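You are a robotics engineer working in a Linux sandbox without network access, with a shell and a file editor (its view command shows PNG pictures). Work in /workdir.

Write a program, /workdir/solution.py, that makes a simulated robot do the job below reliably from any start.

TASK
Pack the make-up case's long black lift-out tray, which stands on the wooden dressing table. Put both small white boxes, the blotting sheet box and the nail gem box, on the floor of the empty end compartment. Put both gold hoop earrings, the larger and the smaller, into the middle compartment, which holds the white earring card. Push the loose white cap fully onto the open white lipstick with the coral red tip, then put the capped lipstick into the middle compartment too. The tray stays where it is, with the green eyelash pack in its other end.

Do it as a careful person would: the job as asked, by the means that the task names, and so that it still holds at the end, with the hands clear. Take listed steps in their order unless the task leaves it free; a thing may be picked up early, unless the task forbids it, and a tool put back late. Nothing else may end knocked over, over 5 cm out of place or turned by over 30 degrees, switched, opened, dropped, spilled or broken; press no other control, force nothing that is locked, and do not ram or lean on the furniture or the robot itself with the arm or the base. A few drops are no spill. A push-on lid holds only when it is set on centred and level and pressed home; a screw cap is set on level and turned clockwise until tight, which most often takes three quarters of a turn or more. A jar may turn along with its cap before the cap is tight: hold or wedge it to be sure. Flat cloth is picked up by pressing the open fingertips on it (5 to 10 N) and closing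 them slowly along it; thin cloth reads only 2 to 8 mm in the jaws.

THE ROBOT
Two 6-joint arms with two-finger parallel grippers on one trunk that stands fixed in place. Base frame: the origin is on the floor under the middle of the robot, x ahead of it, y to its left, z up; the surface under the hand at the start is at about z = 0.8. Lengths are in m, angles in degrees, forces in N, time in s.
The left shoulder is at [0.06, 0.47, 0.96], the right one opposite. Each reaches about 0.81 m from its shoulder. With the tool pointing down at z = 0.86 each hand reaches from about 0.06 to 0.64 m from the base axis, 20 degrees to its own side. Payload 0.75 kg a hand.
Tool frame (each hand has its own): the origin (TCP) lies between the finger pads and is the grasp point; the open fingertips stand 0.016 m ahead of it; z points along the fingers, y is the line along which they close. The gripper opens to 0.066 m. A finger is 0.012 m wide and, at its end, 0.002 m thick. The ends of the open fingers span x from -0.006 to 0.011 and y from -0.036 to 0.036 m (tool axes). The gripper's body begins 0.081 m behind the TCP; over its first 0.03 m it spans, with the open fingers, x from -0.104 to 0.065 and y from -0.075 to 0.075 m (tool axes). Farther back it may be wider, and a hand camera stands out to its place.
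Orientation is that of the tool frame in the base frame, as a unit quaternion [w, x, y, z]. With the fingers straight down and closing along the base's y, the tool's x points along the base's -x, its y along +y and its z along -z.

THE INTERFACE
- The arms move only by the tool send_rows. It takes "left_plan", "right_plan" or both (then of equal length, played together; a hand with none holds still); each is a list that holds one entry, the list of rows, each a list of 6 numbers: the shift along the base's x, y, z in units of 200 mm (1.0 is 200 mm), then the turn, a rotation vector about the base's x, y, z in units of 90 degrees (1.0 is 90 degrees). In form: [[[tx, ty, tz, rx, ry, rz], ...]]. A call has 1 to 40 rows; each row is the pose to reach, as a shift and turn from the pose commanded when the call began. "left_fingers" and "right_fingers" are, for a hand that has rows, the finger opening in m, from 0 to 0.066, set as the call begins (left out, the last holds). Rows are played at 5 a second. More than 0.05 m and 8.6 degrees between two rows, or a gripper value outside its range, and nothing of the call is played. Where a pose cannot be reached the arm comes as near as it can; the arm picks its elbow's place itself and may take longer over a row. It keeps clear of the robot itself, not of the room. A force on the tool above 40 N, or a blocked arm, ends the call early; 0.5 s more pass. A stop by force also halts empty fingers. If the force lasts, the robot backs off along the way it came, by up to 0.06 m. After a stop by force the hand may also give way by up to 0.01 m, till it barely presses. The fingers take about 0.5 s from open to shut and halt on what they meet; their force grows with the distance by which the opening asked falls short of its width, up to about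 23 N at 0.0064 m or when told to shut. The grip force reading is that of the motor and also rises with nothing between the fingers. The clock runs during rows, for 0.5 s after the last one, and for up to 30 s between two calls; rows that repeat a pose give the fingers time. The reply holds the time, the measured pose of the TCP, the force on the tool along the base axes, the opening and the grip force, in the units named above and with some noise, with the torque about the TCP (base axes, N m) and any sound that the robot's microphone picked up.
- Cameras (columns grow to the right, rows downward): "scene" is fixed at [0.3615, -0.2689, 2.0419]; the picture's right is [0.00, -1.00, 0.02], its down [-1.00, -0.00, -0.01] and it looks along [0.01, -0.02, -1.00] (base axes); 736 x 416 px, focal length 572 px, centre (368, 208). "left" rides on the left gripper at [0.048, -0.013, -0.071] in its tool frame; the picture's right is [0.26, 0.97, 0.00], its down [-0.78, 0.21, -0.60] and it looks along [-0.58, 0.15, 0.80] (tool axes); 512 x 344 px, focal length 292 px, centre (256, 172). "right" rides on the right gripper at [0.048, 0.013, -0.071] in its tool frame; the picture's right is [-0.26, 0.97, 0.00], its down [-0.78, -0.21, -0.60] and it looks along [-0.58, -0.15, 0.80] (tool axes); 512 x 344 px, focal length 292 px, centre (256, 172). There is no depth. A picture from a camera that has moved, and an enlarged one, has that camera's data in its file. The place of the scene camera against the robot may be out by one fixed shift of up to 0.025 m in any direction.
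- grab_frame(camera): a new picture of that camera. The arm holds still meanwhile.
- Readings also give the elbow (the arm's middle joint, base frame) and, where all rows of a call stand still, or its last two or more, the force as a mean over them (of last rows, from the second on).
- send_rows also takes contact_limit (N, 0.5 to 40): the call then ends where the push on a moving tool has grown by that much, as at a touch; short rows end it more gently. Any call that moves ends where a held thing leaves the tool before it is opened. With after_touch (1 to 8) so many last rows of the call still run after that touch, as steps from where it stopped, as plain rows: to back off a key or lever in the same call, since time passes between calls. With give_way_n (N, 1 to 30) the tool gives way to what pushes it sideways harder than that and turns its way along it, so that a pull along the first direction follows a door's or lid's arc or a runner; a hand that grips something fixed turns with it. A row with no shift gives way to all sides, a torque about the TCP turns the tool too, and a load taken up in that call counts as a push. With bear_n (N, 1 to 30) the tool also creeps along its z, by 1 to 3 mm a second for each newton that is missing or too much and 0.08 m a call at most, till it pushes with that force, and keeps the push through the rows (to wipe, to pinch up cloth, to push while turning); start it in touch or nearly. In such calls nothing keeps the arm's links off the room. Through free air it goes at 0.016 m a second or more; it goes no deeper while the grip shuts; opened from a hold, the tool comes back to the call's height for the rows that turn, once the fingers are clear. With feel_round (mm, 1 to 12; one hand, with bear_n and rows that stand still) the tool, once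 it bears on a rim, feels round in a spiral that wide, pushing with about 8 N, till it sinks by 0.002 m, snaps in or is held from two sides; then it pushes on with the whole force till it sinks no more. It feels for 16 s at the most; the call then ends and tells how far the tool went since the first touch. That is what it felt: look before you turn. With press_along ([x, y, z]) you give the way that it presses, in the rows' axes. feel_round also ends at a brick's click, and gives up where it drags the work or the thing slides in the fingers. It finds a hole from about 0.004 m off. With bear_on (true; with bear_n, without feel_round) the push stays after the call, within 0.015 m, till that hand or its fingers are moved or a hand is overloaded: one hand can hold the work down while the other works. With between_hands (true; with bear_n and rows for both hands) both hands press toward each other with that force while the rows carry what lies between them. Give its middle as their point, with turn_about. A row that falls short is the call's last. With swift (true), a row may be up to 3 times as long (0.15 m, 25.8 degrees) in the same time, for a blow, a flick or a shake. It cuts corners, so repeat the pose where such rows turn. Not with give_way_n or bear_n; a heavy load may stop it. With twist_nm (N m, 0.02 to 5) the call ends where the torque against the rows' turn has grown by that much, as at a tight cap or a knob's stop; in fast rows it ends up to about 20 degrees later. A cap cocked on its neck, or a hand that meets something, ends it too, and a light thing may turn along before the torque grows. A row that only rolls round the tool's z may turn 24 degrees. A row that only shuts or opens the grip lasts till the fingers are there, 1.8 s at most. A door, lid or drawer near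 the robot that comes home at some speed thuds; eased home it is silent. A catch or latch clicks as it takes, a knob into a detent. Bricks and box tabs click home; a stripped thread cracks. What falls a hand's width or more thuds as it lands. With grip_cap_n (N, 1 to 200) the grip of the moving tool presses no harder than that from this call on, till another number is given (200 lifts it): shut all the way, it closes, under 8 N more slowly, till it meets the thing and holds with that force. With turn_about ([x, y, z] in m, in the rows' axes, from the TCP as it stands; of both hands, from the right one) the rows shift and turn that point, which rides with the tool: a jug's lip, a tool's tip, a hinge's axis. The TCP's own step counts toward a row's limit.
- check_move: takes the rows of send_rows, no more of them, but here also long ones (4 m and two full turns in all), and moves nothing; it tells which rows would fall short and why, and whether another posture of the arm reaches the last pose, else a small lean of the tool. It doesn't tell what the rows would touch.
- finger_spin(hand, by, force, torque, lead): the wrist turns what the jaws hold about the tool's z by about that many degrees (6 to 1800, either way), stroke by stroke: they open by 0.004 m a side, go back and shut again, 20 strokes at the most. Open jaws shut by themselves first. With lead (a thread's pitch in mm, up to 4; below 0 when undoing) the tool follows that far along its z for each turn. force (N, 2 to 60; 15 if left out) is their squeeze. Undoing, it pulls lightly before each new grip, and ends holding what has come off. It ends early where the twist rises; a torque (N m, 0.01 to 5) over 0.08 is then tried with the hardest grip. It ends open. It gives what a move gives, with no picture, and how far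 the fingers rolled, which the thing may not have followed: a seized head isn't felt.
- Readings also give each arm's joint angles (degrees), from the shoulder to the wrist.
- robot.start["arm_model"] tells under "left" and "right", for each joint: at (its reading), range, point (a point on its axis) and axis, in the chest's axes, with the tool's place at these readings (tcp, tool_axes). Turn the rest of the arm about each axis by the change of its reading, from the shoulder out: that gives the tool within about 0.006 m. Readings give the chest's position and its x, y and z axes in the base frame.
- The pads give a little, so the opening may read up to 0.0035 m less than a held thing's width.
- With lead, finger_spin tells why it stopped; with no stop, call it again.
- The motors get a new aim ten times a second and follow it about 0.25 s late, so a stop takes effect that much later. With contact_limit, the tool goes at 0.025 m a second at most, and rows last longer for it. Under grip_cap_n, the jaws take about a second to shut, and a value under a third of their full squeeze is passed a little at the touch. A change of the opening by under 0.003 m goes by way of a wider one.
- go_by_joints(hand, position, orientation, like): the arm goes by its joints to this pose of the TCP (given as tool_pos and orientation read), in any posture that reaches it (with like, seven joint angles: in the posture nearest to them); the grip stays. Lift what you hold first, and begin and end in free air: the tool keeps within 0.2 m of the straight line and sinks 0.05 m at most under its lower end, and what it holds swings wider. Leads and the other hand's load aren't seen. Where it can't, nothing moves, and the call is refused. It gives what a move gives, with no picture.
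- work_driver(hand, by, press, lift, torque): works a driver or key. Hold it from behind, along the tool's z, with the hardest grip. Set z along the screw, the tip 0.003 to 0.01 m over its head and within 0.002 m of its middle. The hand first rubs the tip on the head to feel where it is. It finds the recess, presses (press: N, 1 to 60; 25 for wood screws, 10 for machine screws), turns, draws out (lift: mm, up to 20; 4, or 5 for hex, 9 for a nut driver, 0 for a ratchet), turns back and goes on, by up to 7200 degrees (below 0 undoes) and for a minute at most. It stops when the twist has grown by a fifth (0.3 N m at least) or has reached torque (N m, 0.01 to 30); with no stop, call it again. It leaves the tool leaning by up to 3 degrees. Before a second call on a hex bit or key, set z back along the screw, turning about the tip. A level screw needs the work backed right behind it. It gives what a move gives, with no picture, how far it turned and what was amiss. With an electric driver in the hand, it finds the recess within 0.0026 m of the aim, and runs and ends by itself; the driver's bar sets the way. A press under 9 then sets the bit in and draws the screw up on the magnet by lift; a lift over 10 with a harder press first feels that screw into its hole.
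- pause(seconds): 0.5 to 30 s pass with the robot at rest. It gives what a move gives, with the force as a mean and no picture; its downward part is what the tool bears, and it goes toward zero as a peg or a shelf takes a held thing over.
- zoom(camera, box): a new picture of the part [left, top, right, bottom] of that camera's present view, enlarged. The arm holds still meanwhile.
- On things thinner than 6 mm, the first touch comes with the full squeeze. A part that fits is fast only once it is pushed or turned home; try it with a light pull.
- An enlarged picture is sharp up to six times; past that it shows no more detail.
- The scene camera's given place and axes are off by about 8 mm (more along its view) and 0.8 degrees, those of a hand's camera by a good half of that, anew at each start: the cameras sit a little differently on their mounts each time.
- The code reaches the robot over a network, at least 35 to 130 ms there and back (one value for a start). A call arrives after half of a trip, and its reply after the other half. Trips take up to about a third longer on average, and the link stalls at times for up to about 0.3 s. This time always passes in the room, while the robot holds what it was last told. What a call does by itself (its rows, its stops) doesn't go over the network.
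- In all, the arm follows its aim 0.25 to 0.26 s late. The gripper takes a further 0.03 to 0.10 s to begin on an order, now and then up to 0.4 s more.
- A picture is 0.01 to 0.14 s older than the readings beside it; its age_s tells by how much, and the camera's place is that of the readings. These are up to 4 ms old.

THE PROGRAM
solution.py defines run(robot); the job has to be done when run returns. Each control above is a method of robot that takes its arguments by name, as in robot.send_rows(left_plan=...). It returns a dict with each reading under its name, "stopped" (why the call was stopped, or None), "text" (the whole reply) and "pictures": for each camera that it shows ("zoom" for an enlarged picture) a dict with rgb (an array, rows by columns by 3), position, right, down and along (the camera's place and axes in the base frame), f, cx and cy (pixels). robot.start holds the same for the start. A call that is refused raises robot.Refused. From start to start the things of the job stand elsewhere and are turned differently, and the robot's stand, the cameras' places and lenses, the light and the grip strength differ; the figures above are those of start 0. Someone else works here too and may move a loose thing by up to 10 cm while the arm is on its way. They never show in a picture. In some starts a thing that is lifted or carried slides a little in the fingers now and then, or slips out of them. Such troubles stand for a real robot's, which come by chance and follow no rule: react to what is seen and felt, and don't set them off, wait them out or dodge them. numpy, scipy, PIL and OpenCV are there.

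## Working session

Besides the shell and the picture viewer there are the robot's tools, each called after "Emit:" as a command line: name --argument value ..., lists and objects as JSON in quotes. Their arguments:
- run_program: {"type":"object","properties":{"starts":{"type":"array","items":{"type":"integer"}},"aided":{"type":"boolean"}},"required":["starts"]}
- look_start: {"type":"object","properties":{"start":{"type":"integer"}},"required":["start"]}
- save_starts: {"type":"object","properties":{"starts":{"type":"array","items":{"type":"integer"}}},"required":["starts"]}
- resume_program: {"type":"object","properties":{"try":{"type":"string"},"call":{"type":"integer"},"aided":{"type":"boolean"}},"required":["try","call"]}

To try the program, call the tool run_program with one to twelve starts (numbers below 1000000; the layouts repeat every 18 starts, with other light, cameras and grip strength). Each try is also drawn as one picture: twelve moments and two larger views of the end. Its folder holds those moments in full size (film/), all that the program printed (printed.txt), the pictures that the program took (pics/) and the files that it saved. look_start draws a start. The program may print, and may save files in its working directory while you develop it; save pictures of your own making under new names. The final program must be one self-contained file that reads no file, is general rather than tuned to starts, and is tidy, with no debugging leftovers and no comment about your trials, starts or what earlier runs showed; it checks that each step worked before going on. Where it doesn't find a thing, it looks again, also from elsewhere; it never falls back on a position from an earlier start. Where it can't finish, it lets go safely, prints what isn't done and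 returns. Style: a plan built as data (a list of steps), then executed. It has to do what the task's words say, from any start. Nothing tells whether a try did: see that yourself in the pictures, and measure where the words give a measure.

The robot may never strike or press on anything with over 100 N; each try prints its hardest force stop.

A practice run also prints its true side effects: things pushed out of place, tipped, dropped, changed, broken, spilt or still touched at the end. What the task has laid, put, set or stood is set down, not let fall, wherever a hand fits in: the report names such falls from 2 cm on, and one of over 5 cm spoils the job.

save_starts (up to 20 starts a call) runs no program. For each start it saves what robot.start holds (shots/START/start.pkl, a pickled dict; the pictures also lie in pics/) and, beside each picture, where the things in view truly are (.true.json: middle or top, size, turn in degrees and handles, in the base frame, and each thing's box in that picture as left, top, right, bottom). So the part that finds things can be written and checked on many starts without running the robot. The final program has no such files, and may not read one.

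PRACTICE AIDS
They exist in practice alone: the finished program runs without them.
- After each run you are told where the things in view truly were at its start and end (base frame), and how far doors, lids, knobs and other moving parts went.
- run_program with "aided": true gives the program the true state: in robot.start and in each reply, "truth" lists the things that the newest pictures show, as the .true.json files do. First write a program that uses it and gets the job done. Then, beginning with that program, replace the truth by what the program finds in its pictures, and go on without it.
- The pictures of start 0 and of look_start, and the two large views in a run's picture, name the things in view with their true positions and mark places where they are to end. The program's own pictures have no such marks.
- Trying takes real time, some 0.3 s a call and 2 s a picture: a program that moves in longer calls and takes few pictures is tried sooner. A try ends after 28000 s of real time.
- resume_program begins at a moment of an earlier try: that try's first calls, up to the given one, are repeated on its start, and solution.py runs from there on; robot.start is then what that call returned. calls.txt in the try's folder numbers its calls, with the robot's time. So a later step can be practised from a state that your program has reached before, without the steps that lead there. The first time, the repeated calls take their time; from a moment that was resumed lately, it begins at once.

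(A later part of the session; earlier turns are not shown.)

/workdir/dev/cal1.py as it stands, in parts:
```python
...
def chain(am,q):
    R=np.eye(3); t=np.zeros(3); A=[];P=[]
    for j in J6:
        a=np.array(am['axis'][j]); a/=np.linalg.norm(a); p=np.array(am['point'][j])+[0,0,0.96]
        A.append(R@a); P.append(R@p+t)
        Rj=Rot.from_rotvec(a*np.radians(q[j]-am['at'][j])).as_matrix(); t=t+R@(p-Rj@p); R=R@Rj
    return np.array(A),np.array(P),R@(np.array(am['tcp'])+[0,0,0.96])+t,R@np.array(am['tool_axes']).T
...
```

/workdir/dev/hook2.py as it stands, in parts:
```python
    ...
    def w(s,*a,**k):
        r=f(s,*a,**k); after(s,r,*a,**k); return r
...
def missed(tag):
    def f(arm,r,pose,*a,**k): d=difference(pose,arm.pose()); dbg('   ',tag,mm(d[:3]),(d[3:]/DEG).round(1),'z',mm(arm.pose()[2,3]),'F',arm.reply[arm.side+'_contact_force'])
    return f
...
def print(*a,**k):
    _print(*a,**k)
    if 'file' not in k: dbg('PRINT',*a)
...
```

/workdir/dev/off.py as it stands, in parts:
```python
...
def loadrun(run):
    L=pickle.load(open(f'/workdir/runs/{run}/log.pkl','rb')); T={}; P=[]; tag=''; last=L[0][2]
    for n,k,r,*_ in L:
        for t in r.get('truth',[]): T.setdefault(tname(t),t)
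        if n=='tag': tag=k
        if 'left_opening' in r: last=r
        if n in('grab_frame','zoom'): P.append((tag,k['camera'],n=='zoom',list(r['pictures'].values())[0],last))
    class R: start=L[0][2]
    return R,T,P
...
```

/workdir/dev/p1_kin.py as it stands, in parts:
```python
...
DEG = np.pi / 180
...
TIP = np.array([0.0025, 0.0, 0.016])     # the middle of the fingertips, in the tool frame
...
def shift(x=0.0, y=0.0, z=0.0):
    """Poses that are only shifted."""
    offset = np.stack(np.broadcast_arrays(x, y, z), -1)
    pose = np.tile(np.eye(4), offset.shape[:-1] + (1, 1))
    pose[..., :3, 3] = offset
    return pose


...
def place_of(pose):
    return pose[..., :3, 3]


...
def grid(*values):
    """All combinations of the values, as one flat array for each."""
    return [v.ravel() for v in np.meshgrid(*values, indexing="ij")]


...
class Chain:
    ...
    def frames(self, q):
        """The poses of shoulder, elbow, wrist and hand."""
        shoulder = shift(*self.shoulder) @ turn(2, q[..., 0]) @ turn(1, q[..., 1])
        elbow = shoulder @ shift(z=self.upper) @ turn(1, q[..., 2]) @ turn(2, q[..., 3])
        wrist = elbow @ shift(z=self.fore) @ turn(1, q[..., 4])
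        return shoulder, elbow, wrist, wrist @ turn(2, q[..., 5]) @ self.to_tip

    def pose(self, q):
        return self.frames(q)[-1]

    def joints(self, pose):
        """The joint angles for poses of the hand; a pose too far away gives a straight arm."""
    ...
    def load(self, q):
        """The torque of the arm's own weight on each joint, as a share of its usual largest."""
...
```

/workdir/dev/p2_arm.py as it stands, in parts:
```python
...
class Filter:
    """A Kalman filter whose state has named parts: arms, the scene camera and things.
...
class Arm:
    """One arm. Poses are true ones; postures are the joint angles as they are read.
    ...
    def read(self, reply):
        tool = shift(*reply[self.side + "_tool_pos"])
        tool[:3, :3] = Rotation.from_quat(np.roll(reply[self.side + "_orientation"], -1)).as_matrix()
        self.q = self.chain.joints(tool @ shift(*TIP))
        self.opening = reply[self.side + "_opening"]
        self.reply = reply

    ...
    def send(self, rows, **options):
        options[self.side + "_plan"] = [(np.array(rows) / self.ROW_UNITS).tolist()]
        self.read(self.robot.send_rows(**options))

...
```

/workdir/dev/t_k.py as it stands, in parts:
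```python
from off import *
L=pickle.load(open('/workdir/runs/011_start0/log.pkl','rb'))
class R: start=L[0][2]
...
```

View /tmp/s.png

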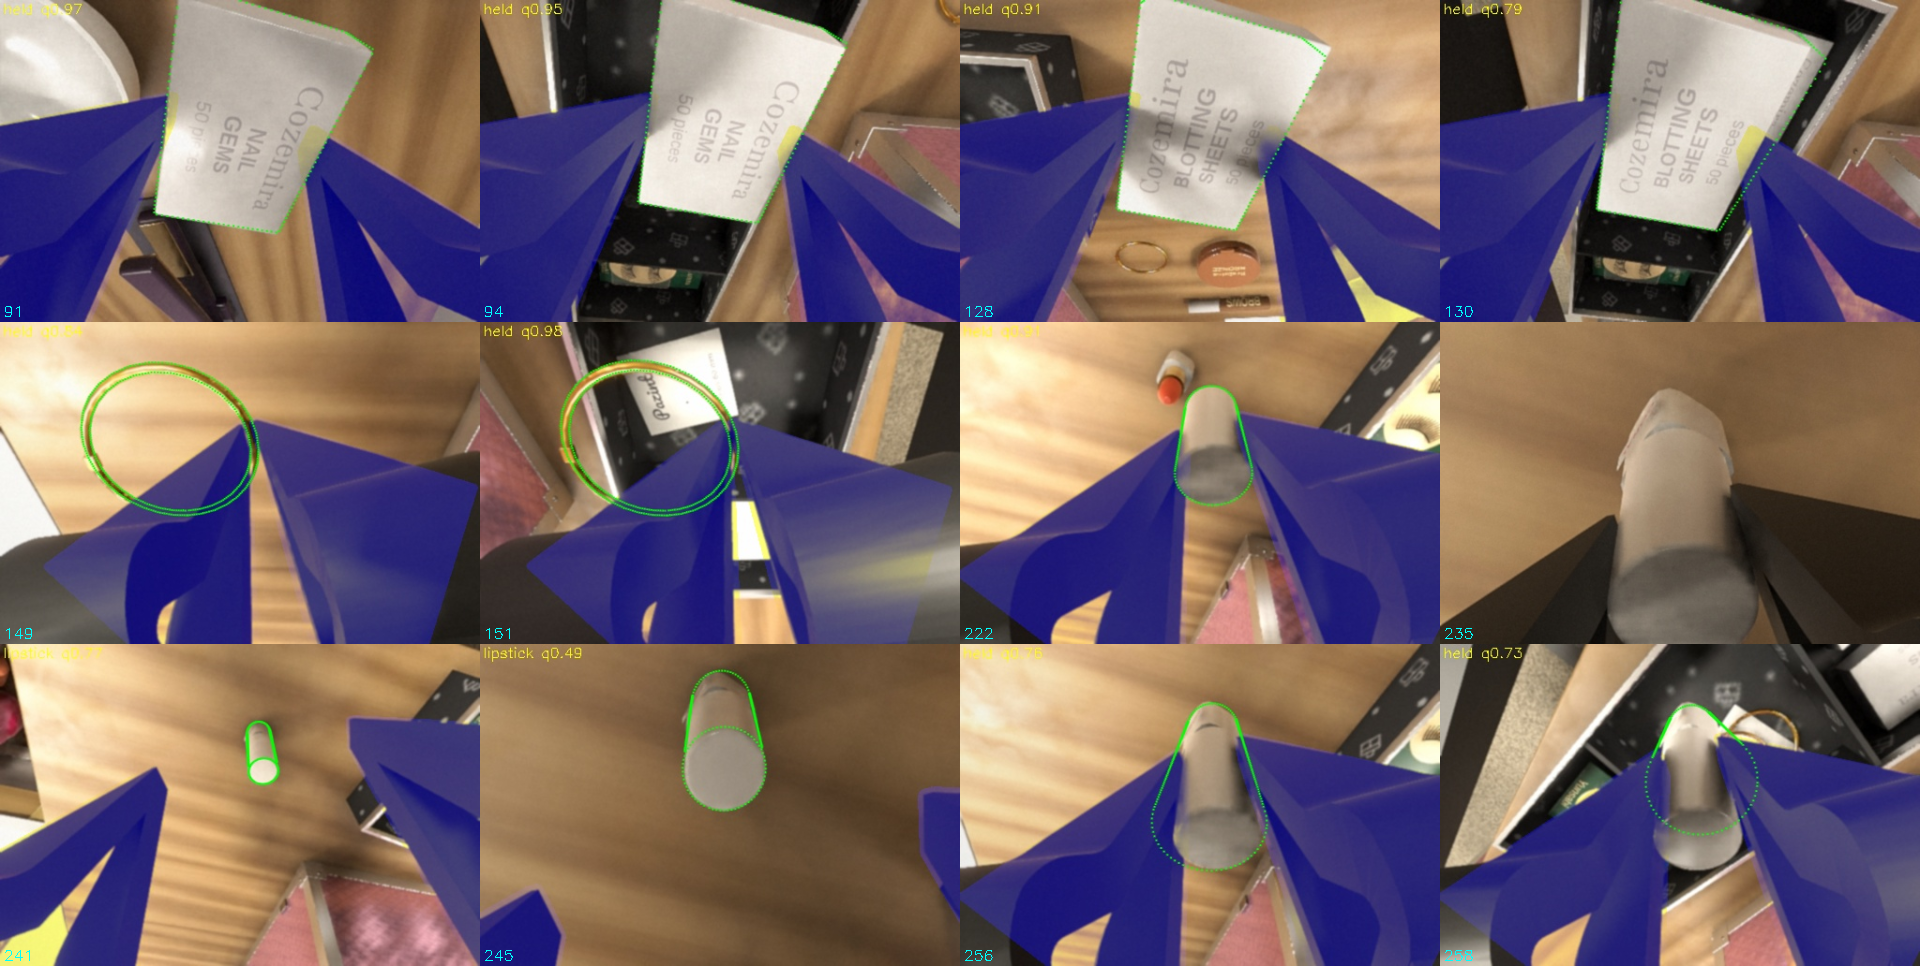

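```bash
cd /workdir/dev; cat > t_sl.py <<'E'
from off import *
import matplotlib; matplotlib.use('Agg'); import matplotlib.pyplot as plt
def taus(a):
    sh,el,wr,_=a.chain.frames(a.q); F=np.array(a.reply[a.side+'_contact_force']); w=place_of(wr)
    return np.array([-np.cross(sh[:3,1],w-place_of(f))@F for f in (sh,el)])
fig,ax=plt.subplots(3,4,figsize=(19,11)); c=0
for run,h in (('013_start1','left'),('013_start1','right'),('011_start0','right')):
    L=pickle.load(open(f'/workdir/runs/{run}/log.pkl','rb'))
    class R: start=L[0][2]
    a=Arm(R,h,Filter()); D=[]
    for i,(n,k,r) in enumerate(L):
        if n!='send_rows': continue
        q0=a.q; t0=taus(a); a.read(r)
        if h+'_plan' in k and not r['stopped'] and 'bear_n' not in k:
            m=np.array(k[h+'_plan'][0][-1])*Arm.ROW_UNITS; P=a.chain.pose(q0)@shift(*-TIP); P2=P.copy(); P2[:3,:3]=Rotation.from_rotvec(m[3:]).as_matrix()@P[:3,:3]; P2[:3,3]+=m[:3]
            dc=a.chain.joints(P2@shift(*TIP))-q0
            D.append(np.r_[(a.q-q0)[1:3]/DEG,dc[1:3]/DEG,t0,taus(a),a.chain.load(a.q)[1:3],np.abs(a.q-q0).max()/DEG,a.chain.load(q0)[1:3]])
    D=np.array(D)
    for j in (0,1):
        big=np.abs(D[:,j])>1; ax[c,j].scatter(D[big,8+j],D[big,6+j],c=np.sign(D[big,j]),cmap='bwr',s=12); ax[c,j].set_title(f'{run} {h} joint{j+1} tau vs load'); ax[c,j].grid()
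        sm=D[:,10]<12; x=(D[sm,2+j]-D[sm,j]); y=D[sm,6+j]-D[sm,4+j]; ax[c,2+j].scatter(y,x,s=12); ax[c,2+j].grid()
        A=np.c_[y,D[sm,8+j]-D[sm,11+j]]; w=np.linalg.lstsq(A,x,rcond=None)[0]; ax[c,2+j].set_title('d(cmd-q) vs dtau K=%.0f sag %.2f res %.3f deg'%(1/w[0]/DEG,w[1],np.std(A@w-x)))
    c+=1
plt.tight_layout(); plt.savefig('/tmp/m3.png',dpi=85)
E
python t_sl.py
```

```text
Traceback (most recent call last):
  File "/workdir/dev/t_sl.py", line 2, in <module>
    import matplotlib; matplotlib.use('Agg'); import matplotlib.pyplot as plt
    ^^^^^^^^^^^^^^^^^
ModuleNotFoundError: No module named 'matplotlib'
```

```bash
cd /workdir/dev; cat > t_sl.py <<'E'
from off import *
def taus(a):
    sh,el,wr,_=a.chain.frames(a.q); F=np.array(a.reply[a.side+'_contact_force']); w=place_of(wr)
    return np.array([-np.cross(sh[:3,1],w-place_of(f))@F for f in (sh,el)])
for run,h in [x.split(':') for x in sys.argv[1:]]:
    L=pickle.load(open(f'/workdir/runs/{run}/log.pkl','rb'))
    class R: start=L[0][2]
    a=Arm(R,h,Filter()); D=[]
    for i,(n,k,r,*_) in enumerate(L):
        if n!='send_rows': continue
        q0=a.q; t0=taus(a); a.read(r)
        if h+'_plan' in k and not r['stopped'] and 'bear_n' not in k:
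            m=np.array(k[h+'_plan'][0][-1])*Arm.ROW_UNITS; P=a.chain.pose(q0)@shift(*-TIP); P2=P.copy(); P2[:3,:3]=Rotation.from_rotvec(m[3:]).as_matrix()@P[:3,:3]; P2[:3,3]+=m[:3]
            dc=a.chain.joints(P2@shift(*TIP))-q0
            D.append(np.r_[(a.q-q0)[1:3]/DEG,dc[1:3]/DEG,t0,taus(a),a.chain.load(a.q)[1:3],np.abs(a.q-q0).max()/DEG,a.chain.load(q0)[1:3],a.chain.pose(a.q)[2,3]])
    D=np.array(D); print(run,h,len(D),'start tau',taus(Arm(R,h,Filter())))
    for j in (0,1):
        out=f'  joint{j+1}'
        for sg in (1,-1):
            big=(sg*D[:,j]>1)&(D[:,13]>.86); A=np.c_[np.ones(big.sum()),D[big,8+j]]; w=np.linalg.lstsq(A,D[big,6+j],rcond=None)[0]; res=A@w-D[big,6+j]
            out+=' | %+d n=%d tau=%.2f%+.2f*load sd %.2f mad %.2f'%(sg,big.sum(),*w,res.std(),np.median(abs(res)))
        sm=D[:,10]<12; x=(D[sm,2+j]-D[sm,j]); y=D[sm,6+j]-D[sm,4+j]
        A=np.c_[y,D[sm,8+j]-D[sm,11+j]]; w=np.linalg.lstsq(A,x,rcond=None)[0]; print(out,'| K=%.0f sag %.2f res %.3f deg (of %.2f)'%(1/w[0]/DEG,w[1],np.std(A@w-x),np.std(x)))
E
python t_sl.py 013_start1:left 013_start1:right 011_start0:right 012_start1:left 010_start30:left 010_start30:right 010_start35:right 009_start7:left
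```

```text
013_start1 left 104 start tau [0.02 0.22]
  joint1 | +1 n=26 tau=0.36+1.54*load sd 0.32 mad 0.24 | -1 n=35 tau=-1.14-1.38*load sd 1.92 mad 0.99 | K=172 sag 0.57 res 0.423 deg (of 0.78)
  joint2 | +1 n=34 tau=1.19-0.67*load sd 1.50 mad 1.04 | -1 n=33 tau=-5.08+3.52*load sd 0.37 mad 0.23 | K=356 sag 2.67 res 0.289 deg (of 0.41)
013_start1 right 82 start tau [0.27 0.09]
  joint1 | +1 n=22 tau=1.53+0.46*load sd 0.38 mad 0.23 | -1 n=26 tau=0.58-4.56*load sd 1.44 mad 0.73 | K=176 sag 3.46 res 0.327 deg (of 0.90)
  joint2 | +1 n=25 tau=8.55-8.47*load sd 1.29 mad 0.54 | -1 n=23 tau=-8.29+7.14*load sd 0.72 mad 0.38 | K=247 sag 2.66 res 0.346 deg (of 0.62)
011_start0 right 38 start tau [-0.16 -0.1 ]
  joint1 | +1 n=9 tau=1.45+0.50*load sd 0.46 mad 0.40 | -1 n=11 tau=-0.74-3.66*load sd 1.31 mad 0.43 | K=201 sag 2.94 res 0.213 deg (of 0.85)
  joint2 | +1 n=10 tau=18.77-20.08*load sd 1.00 mad 0.46 | -1 n=12 tau=-0.11-2.79*load sd 0.38 mad 0.27 | K=345 sag 1.75 res 0.194 deg (of 0.47)
012_start1 left 32 start tau [0.02 0.22]
  joint1 | +1 n=17 tau=0.63+1.30*load sd 0.23 mad 0.15 | -1 n=15 tau=1.96-6.36*load sd 1.42 mad 1.65 | K=-37 sag 66.55 res 0.000 deg (of 0.55)
  joint2 | +1 n=13 tau=32.29-34.51*load sd 1.61 mad 1.18 | -1 n=17 tau=-0.89-0.87*load sd 0.48 mad 0.32 | K=40 sag 210.52 res 0.000 deg (of 0.25)
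010_start30 left 30 start tau [-0.43 -0.15]
  joint1 | +1 n=13 tau=1.39+0.58*load sd 0.35 mad 0.25 | -1 n=15 tau=-1.52-2.26*load sd 0.26 mad 0.16 | K=131 sag 6.51 res 0.204 deg (of 1.65)
  joint2 | +1 n=16 tau=3.35-2.05*load sd 0.97 mad 0.49 | -1 n=12 tau=2.33-4.65*load sd 0.50 mad 0.33 | K=346 sag 3.39 res 0.232 deg (of 0.56)
010_start30 right 31 start tau [-0.18 -0.02]
  joint1 | +1 n=14 tau=1.06+0.92*load sd 0.30 mad 0.22 | -1 n=15 tau=-0.15-3.74*load sd 0.98 mad 0.22 | K=793 sag -53.60 res 0.059 deg (of 0.18)
  joint2 | +1 n=16 tau=2.10-0.63*load sd 0.40 mad 0.26 | -1 n=12 tau=11.64-14.52*load sd 0.97 mad 0.59 | K=-109 sag 374.41 res 0.027 deg (of 0.29)
010_start35 right 32 start tau [0.21 0.11]
  joint1 | +1 n=16 tau=0.98+0.91*load sd 0.52 mad 0.36 | -1 n=11 tau=-0.96-3.47*load sd 0.35 mad 0.26 | K=125 sag -7.32 res 0.336 deg (of 1.33)
  joint2 | +1 n=13 tau=6.34-5.43*load sd 1.08 mad 0.26 | -1 n=15 tau=-6.46+4.79*load sd 0.71 mad 0.68 | K=155 sag 12.67 res 0.547 deg (of 0.79)
009_start7 left 46 start tau [0.13 0.18]
  joint1 | +1 n=12 tau=0.69+1.08*load sd 0.38 mad 0.34 | -1 n=7 tau=-0.42-2.89*load sd 1.19 mad 0.38 | K=179 sag -0.73 res 0.313 deg (of 0.53)
  joint2 | +1 n=9 tau=7.68-7.96*load sd 1.78 mad 1.45 | -1 n=10 tau=-3.10+0.48*load sd 0.30 mad 0.21 | K=592 sag -24.25 res 0.214 deg (of 0.25)
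```

```bash
cd /workdir/dev; cat > t_sl2.py <<'E'
from off import *
def taus(a):
    sh,el,wr,_=a.chain.frames(a.q); F=np.array(a.reply[a.side+'_contact_force']); w=place_of(wr)
    return np.array([-np.cross(sh[:3,1],w-place_of(f))@F for f in (sh,el)])
run,h,lo,hi=sys.argv[1],sys.argv[2],int(sys.argv[3]),int(sys.argv[4])
L=pickle.load(open(f'/workdir/runs/{run}/log.pkl','rb'))
class R: start=L[0][2]
a=Arm(R,h,Filter())
for i,(n,k,r,*_) in enumerate(L):
    if n!='send_rows': continue
    q0=a.q; a.read(r)
    if h+'_plan' in k and lo<=i<=hi:
        m=np.array(k[h+'_plan'][0][-1])*Arm.ROW_UNITS; P=a.chain.pose(q0)@shift(*-TIP); P2=P.copy(); P2[:3,:3]=Rotation.from_rotvec(m[3:]).as_matrix()@P[:3,:3]; P2[:3,3]+=m[:3]
        dc=a.chain.joints(P2@shift(*TIP))-q0
        print(i,'rows',len(k[h+'_plan'][0]),'cmd',(dc/DEG)[[0,1,2,4]],'dq',((a.q-q0)/DEG)[[0,1,2,4]],'tau',taus(a),'load',a.chain.load(a.q)[1:3],'F',r[h+'_contact_force'],'STOP' if r['stopped'] else '',k.get('contact_limit',''))
E
python t_sl2.py 013_start1 right 209 262; python t_sl2.py 013_start1 left 171 182;  python t_sl2.py 013_start1 right 150 153
```

```text
209 rows 6 cmd [14.44  0.27 -0.48 -0.42] dq [13.55  0.28 -0.54 -0.63] tau [ 1.84 -1.29] load [0.51 0.89] F [-4.9, -9.1, -1.4]  
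211 rows 4 cmd [-3.99 11.97 -5.17 -6.61] dq [-3.85 11.92 -5.18 -6.49] tau [ 1.65 -1.11] load [0.63 0.86] F [-6.2, -6.9, 0.0]  
213 rows 5 cmd [  0.51   5.42   5.86 -10.42] dq [  0.52   5.41   4.94 -10.12] tau [1.94 1.68] load [0.65 0.78] F [0.5, 1.0, 6.0]  
215 rows 1 cmd [ 0.  0.  0. -0.] dq [-0.02  0.19  0.03 -0.23] tau [1.78 1.82] load [0.65 0.78] F [1.4, 1.6, 5.9]  
216 rows 5 cmd [-0.71  4.78  2.79 -7.76] dq [-0.97  4.55  3.   -7.77] tau [2.18 2.01] load [0.66 0.71] F [0.4, 2.7, 6.9]  12
217 rows 1 cmd [ 0.  0.  0. -0.] dq [ 0.05  0.22 -0.03 -0.03] tau [3.2  2.94] load [0.66 0.7 ] F [3.4, 1.6, 10.1]  
218 rows 7 cmd [  0.   -11.53  -8.41  18.36] dq [-0.02 -9.84 -7.56 17.85] tau [-3.07 -2.27] load [0.63 0.85] F [0.6, 0.3, -8.6]  
220 rows 4 cmd [-11.9   -0.98   0.53   0.92] dq [-11.33  -1.35   0.36   1.04] tau [-2.93 -1.56] load [0.62 0.86] F [2.5, 1.8, -7.0]  
223 rows 4 cmd [-4.16 -0.    1.35 -0.73] dq [-4.33  0.11  0.56 -0.13] tau [-2.19  2.03] load [0.62 0.85] F [10.7, 9.7, 1.0]  
224 rows 4 cmd [ 0.45  3.11  1.99 -3.85] dq [ 0.21  1.27  2.32 -4.2 ] tau [1.81 1.95] load [0.62 0.83] F [1.0, 2.0, 6.3]  
226 rows 3 cmd [-0.  0. -0. -0.] dq [ 0.02 -0.01  0.09 -0.07] tau [1.14 1.14] load [0.62 0.83] F [1.6, -0.7, 3.8]  
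227 rows 4 cmd [-0.47  2.72  2.09 -4.42] dq [-0.36  2.83  1.93 -4.15] tau [1.77 1.7 ] load [0.63 0.79] F [1.3, 0.7, 5.8]  12
228 rows 3 cmd [ 0.    0.   -0.   -0.13] dq [ 0.03  0.11  0.05 -0.17] tau [1.26 2.07] load [0.63 0.79] F [3.4, 2.7, 5.4]  
229 rows 3 cmd [-0.   -0.   -0.   -0.11] dq [-0.03  0.03  0.05 -0.02] tau [2.18 1.  ] load [0.63 0.79] F [-2.5, -0.6, 5.5]  
230 rows 3 cmd [ 0.   -0.    0.   -0.23] dq [-0.05  0.06 -0.03 -0.19] tau [2.01 0.93] load [0.63 0.79] F [-1.6, -1.5, 5.1]  
231 rows 3 cmd [-0. -0.  0. -0.] dq [-0.   -0.03  0.08 -0.09] tau [1.37 0.12] load [0.63 0.79] F [-4.0, -0.3, 2.7]  
232 rows 4 cmd [ 0.43  2.79  1.96 -4.63] dq [ 0.26  2.73  1.48 -4.26] tau [2.36 2.44] load [0.64 0.75] F [2.7, 1.4, 7.9]  12
233 rows 14 cmd [ 0.  0. -0.  0.] dq [ 0.09 -0.    0.41 -0.62] tau [3.08 2.34] load [0.64 0.75] F [0.7, 0.2, 9.3]  
234 rows 3 cmd [-0.   -3.3  -1.81  3.21] dq [ 0.02 -1.6  -0.96  2.77] tau [-3.8  -2.59] load [0.63 0.77] F [0.8, 0.0, -11.0]  
236 rows 4 cmd [-0.39  3.38  1.51 -2.96] dq [-0.43  1.21  0.78 -2.07] tau [1.72 1.86] load [0.64 0.75] F [1.1, 2.8, 5.9]  12
237 rows 1 cmd [ 0.  0.  0. -0.] dq [-0.07 -0.07  0.12 -0.15] tau [0.54 0.7 ] load [0.64 0.75] F [1.1, 0.6, 2.0]  
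238 rows 7 cmd [  0.   -10.38 -10.15  18.61] dq [ 0.17 -8.44 -9.34 18.06] tau [-2.77 -2.14] load [0.61 0.88] F [1.3, -0.7, -7.8]  
239 rows 1 cmd [ 0.  0. -0.  0.] dq [ 0.12 -0.27  0.03 -0.09] tau [-3.16 -1.47] load [0.61 0.88] F [3.4, 2.9, -6.7]  
240 rows 4 cmd [  1.26 -11.45  10.76   0.87] dq [  1.31 -11.47   9.42   1.65] tau [-2.96  1.18] load [0.48 0.89] F [12.0, 6.5, 0.0]  
242 rows 3 cmd [-0.53 -0.29  0.45 -1.11] dq [-0.48 -0.33  0.5  -0.71] tau [-2.17  1.95] load [0.48 0.89] F [10.2, 8.8, 2.7]  
244 rows 4 cmd [-1.02 13.55 -8.5  -4.29] dq [-1.27 11.69 -6.86 -5.11] tau [ 1.8  -1.68] load [0.6  0.87] F [-10.4, -5.6, -1.3]  
246 rows 3 cmd [ 1.31 -7.2   9.73 -2.72] dq [ 0.96 -5.05  8.38 -2.6 ] tau [-2.33  1.93] load [0.53 0.85] F [12.3, 6.9, 0.5]  
248 rows 3 cmd [-0.86  6.94 -9.79  3.85] dq [-0.38  5.35 -8.87  3.36] tau [ 1.38 -2.18] load [0.6  0.87] F [-10.6, -6.4, -2.9]  
250 rows 4 cmd [-0.24  3.63  5.06 -8.52] dq [-0.2   3.36  4.34 -8.06] tau [2.05 2.05] load [0.61 0.82] F [1.0, 1.5, 6.9]  
252 rows 1 cmd [ 0.  0.  0. -0.] dq [ 0.04  0.12  0.13 -0.11] tau [1.81 1.1 ] load [0.61 0.82] F [-0.6, -1.2, 4.9]  
253 rows 6 cmd [ -0.04   6.47   4.22 -10.43] dq [ -0.25   6.32   4.47 -10.62] tau [2.05 1.91] load [0.63 0.72] F [1.3, 1.6, 6.7]  12
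254 rows 1 cmd [0. 0. 0. 0.] dq [ 0.06  0.1   0.01 -0.07] tau [ 2.25 -0.01] load [0.63 0.72] F [-5.1, -3.2, 5.1]  
255 rows 7 cmd [  0.   -11.35  -9.31  18.77] dq [-0.08 -9.75 -8.62 18.66] tau [-3.2  -2.33] load [0.6  0.87] F [1.4, 0.2, -8.9]  
257 rows 14 cmd [ 25.11  43.5  -63.78  18.97] dq [ 25.75  45.18 -68.37  22.71] tau [ 1.79 -1.53] load [1.06 0.89] F [-13.1, -24.0, -5.6]  
259 rows 5 cmd [ -2.51  -7.59  15.84 -14.82] dq [ -2.43  -5.16  15.28 -14.52] tau [-3.92  1.45] load [1.02 0.9 ] F [14.8, 23.8, 0.4]  
260 rows 3 cmd [0.   0.01 0.01 0.73] dq [ 0.01 -0.27  0.67 -0.1 ] tau [-4.43  1.16] load [1.02 0.9 ] F [15.1, 23.2, -0.7]  
261 rows 3 cmd [-0.   -0.01 -0.01 -0.97] dq [-0.02 -0.1   0.14 -0.44] tau [-3.45 -1.54] load [1.02 0.9 ] F [1.8, 2.3, -5.7]  
262 rows 9 cmd [ 0.4   7.54  3.57 -7.31] dq [ 0.03 -0.06  0.3  -0.49] tau [-0.82 -1.06] load [1.02 0.9 ] F [-4.2, -2.7, -2.8] STOP 12
171 rows 24 cmd [-30.04 -15.31  22.17  -9.44] dq [-28.5  -14.64  16.61  -2.15] tau [ 1.22 -2.28] load [0.87 0.88] F [-10.0, 13.6, -4.4]  
172 rows 5 cmd [ -2.03  19.27 -26.99   7.03] dq [ -1.85  19.5  -27.12   7.12] tau [ 1.93 -1.5 ] load [1.04 0.89] F [-13.0, 20.0, -3.5]  
174 rows 4 cmd [ 0.54  1.31  5.03 -6.03] dq [ 0.14  1.27  4.35 -5.8 ] tau [2.01 1.5 ] load [1.05 0.88] F [1.6, -3.2, 4.5]  
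175 rows 3 cmd [-0.    0.    0.    0.78] dq [-0.02  0.14  0.36  0.35] tau [1.73 1.16] load [1.05 0.87] F [0.5, -2.0, 3.6]  
176 rows 4 cmd [ 0.13 -2.66 -0.52 -0.67] dq [ 0.08 -0.09 -0.39 -0.01] tau [-3.91 -1.84] load [1.05 0.88] F [1.4, -1.9, -6.6]  
177 rows 9 cmd [ 0.05  7.5   3.43 -7.79] dq [-0.01 -0.04  0.07 -0.39] tau [-0.16 -0.55] load [1.05 0.88] F [-2.2, 3.3, -1.2] STOP 12
178 rows 4 cmd [-0.   -2.61 -3.17  4.4 ] dq [ 0.07 -0.94 -2.89  4.21] tau [-4.23 -2.17] load [1.04 0.89] F [0.6, -1.1, -7.4]  
179 rows 23 cmd [ 22.99 -28.    45.89 -18.96] dq [ 21.44 -27.67  39.86 -10.39] tau [ 1.35 -2.16] load [0.8  0.89] F [-12.4, 7.3, -3.0]  
180 rows 5 cmd [  8.81  22.19 -30.32   7.01] dq [  8.66  21.95 -30.02   7.21] tau [ 2.05 -1.65] load [1.02 0.93] F [-18.9, 8.3, -2.1]  
181 rows 4 cmd [ 0.11  1.71  2.77 -4.53] dq [ 0.17  1.76  2.28 -4.8 ] tau [2.72 1.88] load [1.03 0.91] F [2.2, -1.7, 5.8]  
182 rows 7 cmd [-0.32  5.01  4.48 -8.95] dq [-0.13  3.    3.75 -5.19] tau [-1.84 -2.17] load [1.03 0.88] F [-7.2, 3.7, -4.7] STOP 12
150 rows 15 cmd [ 41.48  20.18 -34.32  14.31] dq [ 40.33  18.64 -34.74  14.92] tau [ 1.51 -1.87] load [1.07 0.93] F [-12.7, -22.7, -4.9]  
152 rows 4 cmd [ 0.44  1.82  4.37 -5.55] dq [ 0.42  1.61  3.95 -5.29] tau [2.83 1.95] load [1.08 0.92] F [2.1, 3.2, 6.0]  
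153 rows 7 cmd [ 0.02  3.82  4.73 -8.36] dq [ 0.02  3.92  4.84 -7.96] tau [-0.33 -1.34] load [1.08 0.89] F [-4.7, -8.4, -1.7] STOP 12
```

```bash
cd /workdir/dev; wc -l *.py build.sh; cat build.sh; cat p1_kin.py
```

```text
    31 base0.py
    65 cal0.py
    39 cal1.py
    16 fake.py
    18 fric0.py
     8 fric1.py
    25 fric2.py
    64 gather.py
    55 hook.py
    15 hook0.py
    54 hook2.py
    61 off.py
   269 p1_kin.py
   264 p2_arm.py
   315 p3_see.py
   320 p4_world.py
   398 p5_job.py
    12 sh.py
    20 t_cal2.py
    20 t_cal3.py
    12 t_cal4.py
    32 t_cal5.py
    25 t_dim.py
    53 t_fing.py
    16 t_fing2.py
    17 t_k.py
    35 t_plan0.py
    25 t_plan1.py
    13 t_scene.py
    22 t_see0.py
    23 t_sl.py
    15 t_sl2.py
    25 t_w1.py
    13 truth.py
    17 v.py
    38 x_cap.py
     3 build.sh
  2453 total
#!/bin/bash
# build.sh [extra parts...]
cd /workdir/dev; cat p1_kin.py p2_arm.py p3_see.py p4_world.py $(ls p5_job.py 2>/dev/null) "$@" > ../solution.py; python -m py_compile ../solution.py && wc -l ../solution.py
"""Pack the make-up tray: two boxes, two hoop earrings and the capped lipstick.

The arms' readings are off by some millimetres and degrees, so each arm first calibrates
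itself on its own fingertips and on the tray's rim. Things are found by fitting their known
shapes to the pictures, and each step is checked by eye before the next one begins.

Lengths are in m and angles in radians, unless a name or a comment says otherwise. A pose is
a 4 x 4 matrix. The pose of a hand has the tool's axes and lies between the fingertips.
"""
import functools
import itertools
from dataclasses import dataclass, field, replace

import cv2
import numpy as np
from scipy import ndimage
from scipy.optimize import differential_evolution
from scipy.spatial.transform import Rotation

DEG = np.pi / 180

# ----------------------------------------------------------------------------- measures

TABLE = 0.8
TRAY_OUTER = np.array([0.356, 0.143])
TRAY_INNER = np.array([0.347, 0.134])
TRAY_HEIGHT = 0.052
FLOOR = TABLE + 0.003
TRIM_HEIGHT = 0.005
COMPARTMENT = np.array([0.108, 0.134])
COMPARTMENT_PITCH = 0.119
CASE = np.array([0.38, 0.278, 0.455])
CASE_FRAME = 0.022
CARD = np.array([0.056, 0.066, 0.001])
BOX = np.array([0.074, 0.05, 0.022])
HOOP_RADIUS, HOOP_WIRE = 0.0282, 0.0026
CAP_RADIUS, CAP_HEIGHT = 0.0106, 0.0466
BASE_RADIUS, BASE_HEIGHT = 0.0106, 0.0265
SLEEVE_RADIUS, SLEEVE_TOP = 0.0075, 0.0457
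BULLET_RADIUS, BULLET_SHOULDER, BULLET_TOP = 0.0059, 0.0583, 0.067
CAPPED_HEIGHT = BASE_HEIGHT + CAP_HEIGHT

OPEN = 0.066
TIP = np.array([0.0025, 0.0, 0.016])     # the middle of the fingertips, in the tool frame
FINGER_WIDTH, FINGER_END = 0.012, 0.0015
FINGER_FLARE, FINGER_TAPER = 0.36, 0.42  # growth of half width and thickness with the length


class Trouble(Exception):
    """A step did not go as planned."""


# ----------------------------------------------------------------------------- poses

def turn(axis, angle):
    """Poses turned about the axis 0, 1 or 2."""
    angle = np.asarray(angle, float)
    pose = np.tile(np.eye(4), angle.shape + (1, 1))
    i, j = (axis + 1) % 3, (axis + 2) % 3
    pose[..., i, i] = pose[..., j, j] = np.cos(angle)
    pose[..., j, i], pose[..., i, j] = np.sin(angle), -np.sin(angle)
    return pose


def shift(x=0.0, y=0.0, z=0.0):
    """Poses that are only shifted."""
    offset = np.stack(np.broadcast_arrays(x, y, z), -1)
    pose = np.tile(np.eye(4), offset.shape[:-1] + (1, 1))
    pose[..., :3, 3] = offset
    return pose


def twist(motion):
    """Poses for shifts followed by rotation vectors."""
    motion = np.array(motion, float)
    pose = shift(*np.moveaxis(motion[..., :3], -1, 0))
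    pose[..., :3, :3] = Rotation.from_rotvec(motion[..., 3:]).as_matrix()
    return pose


def inverse(pose):
    return np.linalg.inv(pose)


def transform(pose, points):
    return points @ np.swapaxes(pose[..., :3, :3], -1, -2) + pose[..., None, :3, 3]


def place_of(pose):
    return pose[..., :3, 3]


def yaw_of(pose):
    return np.arctan2(pose[1, 0], pose[0, 0])


def difference(a, b):
    """The shifts and rotation vectors that lead from pose a to poses b, in the base's axes."""
    spin = Rotation.from_matrix(b[..., :3, :3] @ a[:3, :3].T).as_rotvec()
    return np.concatenate([place_of(b) - place_of(a), spin], -1)


def untwist(pose):
    return difference(np.eye(4), pose)


def lean_of(pose):
    """The angle between the z axis and the vertical line."""
    return np.arccos(np.minimum(np.abs(pose[..., 2, 2]), 1))


def products(*batches):
    """All products of one pose from each batch."""
    poses = np.eye(4)[None]
    for batch in batches:
        poses = (poses[:, None] @ np.reshape(batch, (1, -1, 4, 4))).reshape(-1, 4, 4)
    return poses


def grid(*values):
    """All combinations of the values, as one flat array for each."""
    return [v.ravel() for v in np.meshgrid(*values, indexing="ij")]


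def norm(vectors):
    return np.linalg.norm(vectors, axis=-1)


DOWN = turn(1, np.pi)
YAWS = turn(2, np.arange(24) * 15 * DEG)


# ----------------------------------------------------------------------------- arm geometry

class Chain:
    """Waist, shoulder, elbow, forearm roll, wrist pitch and wrist roll of one arm."""

    LOW = np.array([-120, -65, 20, -75, 15, -165]) * DEG
    HIGH = np.array([120, 76, 150, 75, 120, 165]) * DEG

    def __init__(self, model, chest):
        points = np.array(model["point"])
        self.shoulder = points[1] + chest
        self.upper = norm(points[3] - points[1])
        self.fore = norm(points[5] - points[3])
        self.to_tip = shift(*TIP) @ shift(z=norm(np.array(model["tcp"]) - points[5]))

    def frames(self, q):
        """The poses of shoulder, elbow, wrist and hand."""
        shoulder = shift(*self.shoulder) @ turn(2, q[..., 0]) @ turn(1, q[..., 1])
        elbow = shoulder @ shift(z=self.upper) @ turn(1, q[..., 2]) @ turn(2, q[..., 3])
        wrist = elbow @ shift(z=self.fore) @ turn(1, q[..., 4])
        return shoulder, elbow, wrist, wrist @ turn(2, q[..., 5]) @ self.to_tip

    def pose(self, q):
        return self.frames(q)[-1]

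    def joints(self, pose):
        """The joint angles for poses of the hand; a pose too far away gives a straight arm."""
        x, y, z = np.moveaxis(place_of(pose @ inverse(self.to_tip)) - self.shoulder, -1, 0)
        out = np.hypot(x, y)
        cosine = (out**2 + z**2 - self.upper**2 - self.fore**2) / (2 * self.upper * self.fore)
        elbow = np.arccos(np.clip(cosine, -1, 1))
        shoulder = np.arctan2(out, z) - np.arctan2(self.fore * np.sin(elbow),
                                                   self.upper + self.fore * np.cos(elbow))
        waist = np.arctan2(y, x)
        rest = turn(1, -shoulder - elbow) @ turn(2, -waist) @ pose
        return np.stack([waist, shoulder, elbow,
                         np.arctan2(rest[..., 1, 2], rest[..., 0, 2]),
                         np.arccos(np.clip(rest[..., 2, 2], -1, 1)),
                         np.arctan2(rest[..., 2, 1], -rest[..., 2, 0])], -1)

    def allows(self, q):
        return np.all((q > self.LOW) & (q < self.HIGH), axis=-1)

    def load(self, q):
        """The torque of the arm's own weight on each joint, as a share of its usual largest."""
        shoulder, elbow, wrist, hand = self.frames(q)
        hand_mass = transform(hand, np.array([[-0.02, 0, -0.13]]))[0]
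        fore_mass = (place_of(elbow) + place_of(wrist)) / 2

        def torque(frame, axis, mass):
            return -np.cross(frame[:3, axis], mass - place_of(frame))[2]

        return np.array([0.0,
                         (torque(shoulder, 1, hand_mass) + torque(shoulder, 1, fore_mass)) / 0.9,
                         (torque(elbow @ turn(2, -q[3]), 1, (hand_mass + fore_mass) / 2)) / 0.25,
                         torque(elbow, 2, hand_mass) / 0.05,
                         torque(wrist, 1, hand_mass) / 0.05,
                         torque(wrist, 2, hand_mass) / 0.02])


def finger_outline(opening, side, lengths):
    """The four edges of a finger, at these lengths from its end, in the hand's frame."""
    d = np.asarray(lengths)[:, None]
    half_width = np.minimum(FINGER_WIDTH / 2 + FINGER_FLARE * d, 0.032)
    thickness = np.minimum(FINGER_END + FINGER_TAPER * d, 0.026)
    x = half_width * [1, 1, -1, -1]
    y = side * (opening / 2 + thickness * [1, 0, 0, 1] + 0.09 * d * [0, 1, 1, 0])
    return np.stack(np.broadcast_arrays(x, y, -d), -1).reshape(-1, 3)


def hand_spheres(opening):
    """Centres and radii that cover the fingers, their rail, the cameras and the wrist."""
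    lengths = np.r_[np.arange(0, 0.066, 0.005), 0.075, 0.09]
    parts = [(finger_outline(opening, side, lengths), 0.0) for side in (1, -1)]
    parts += [
        (np.stack(grid([-0.018, 0.013], np.linspace(-0.063, 0.063, 7), [-0.105]), -1), 0.017),
        (np.stack(grid([0.05], [-0.013, 0.013], [-0.1]), -1), 0.016),
        (np.stack(grid([-0.097, -0.06], [-0.01, 0.01], [-0.13]), -1), 0.028),
        (np.stack(grid([-0.005], [0.0], [-0.15, -0.18, -0.215]), -1), 0.042),
    ]
    return (np.concatenate([centres for centres, _ in parts]),
            np.concatenate([np.full(len(centres), radius) for centres, radius in parts]))


@dataclass
class Block:
    """An obstacle: a cuboid round a pose, and the distance that is wanted from it."""
    pose: np.ndarray
    size: np.ndarray
    berth: float

    def distance(self, points):
        outside = np.abs((points - place_of(self.pose)) @ self.pose[:3, :3]) - self.size / 2
        return norm(np.maximum(outside, 0)) + np.minimum(outside.max(-1), 0)

    def cuts(self, eye, points):
        """Whether the block lies between the eye and each point."""
        eye, points = ((p - place_of(self.pose)) @ self.pose[:3, :3] for p in (eye, points))
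        shares = [(side * self.size / 2 - eye) / (points - eye + 1e-12) for side in (1, -1)]
        enter, leave = np.minimum(*shares).max(-1), np.maximum(*shares).min(-1)
        return (enter < leave) & (enter < 0.99) & (leave > 0)


def room(chain, q, opening, blocks, cargo=None):
    """For each posture, the least distance from the blocks, as a share of the wanted one."""
    _, elbow, wrist, hand = chain.frames(q)
    centres, radii = hand_spheres(opening)
    if cargo is not None:
        centres, radii = np.r_[centres, cargo], np.r_[radii, np.zeros(len(cargo))]
    shares = np.linspace(0, 0.85, 6)[:, None]
    forearm = place_of(elbow)[:, None] * (1 - shares) + place_of(wrist)[:, None] * shares
    points = np.concatenate([transform(hand, centres), forearm], 1)
    radii = np.r_[radii, np.full(len(shares), 0.035)]
    least = np.where(radii > 0, (points[..., 2] - radii - TABLE) / 0.02, np.inf).min(1)
    for block in blocks:
        near = block.distance(place_of(hand)) < (0.55 if block.size[2] > 0.1 else 0.17)
        if near.any():
            gap = (block.distance(points[near]) - radii).min(1)
            least[near] = np.minimum(least[near], gap / block.berth)
    return least


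def strain(chain, poses, opening, blocks, lift=0.0, cargo=None):
    """How awkward it is to come down by `lift` to each pose; infinite where it can't be done."""
    q, above = chain.joints(poses), chain.joints(shift(z=lift) @ poses)
    cost = np.full(len(poses), np.inf)
    usable = chain.allows(q) & chain.allows(above) & (np.abs(q - above).max(-1) < 1.0)
    if usable.any():
        q, above = q[usable], above[usable]
        free = room(chain, q, opening, blocks, cargo)
        cost[usable] = (np.where(free < 0.3, np.inf, 6 * np.maximum(1 - free, 0) ** 2)
                        + (lean_of(poses[usable]) / (25 * DEG)) ** 2
                        + (np.maximum(38 * DEG - above[:, 2], 0) / (14 * DEG)) ** 2
                        + (np.maximum(35 * DEG - q[:, 4], 0) / (15 * DEG)) ** 2
                        + (q[:, 3] / (70 * DEG)) ** 2
                        + 0.3 * (q[:, 5] / (150 * DEG)) ** 2)
    return cost
```

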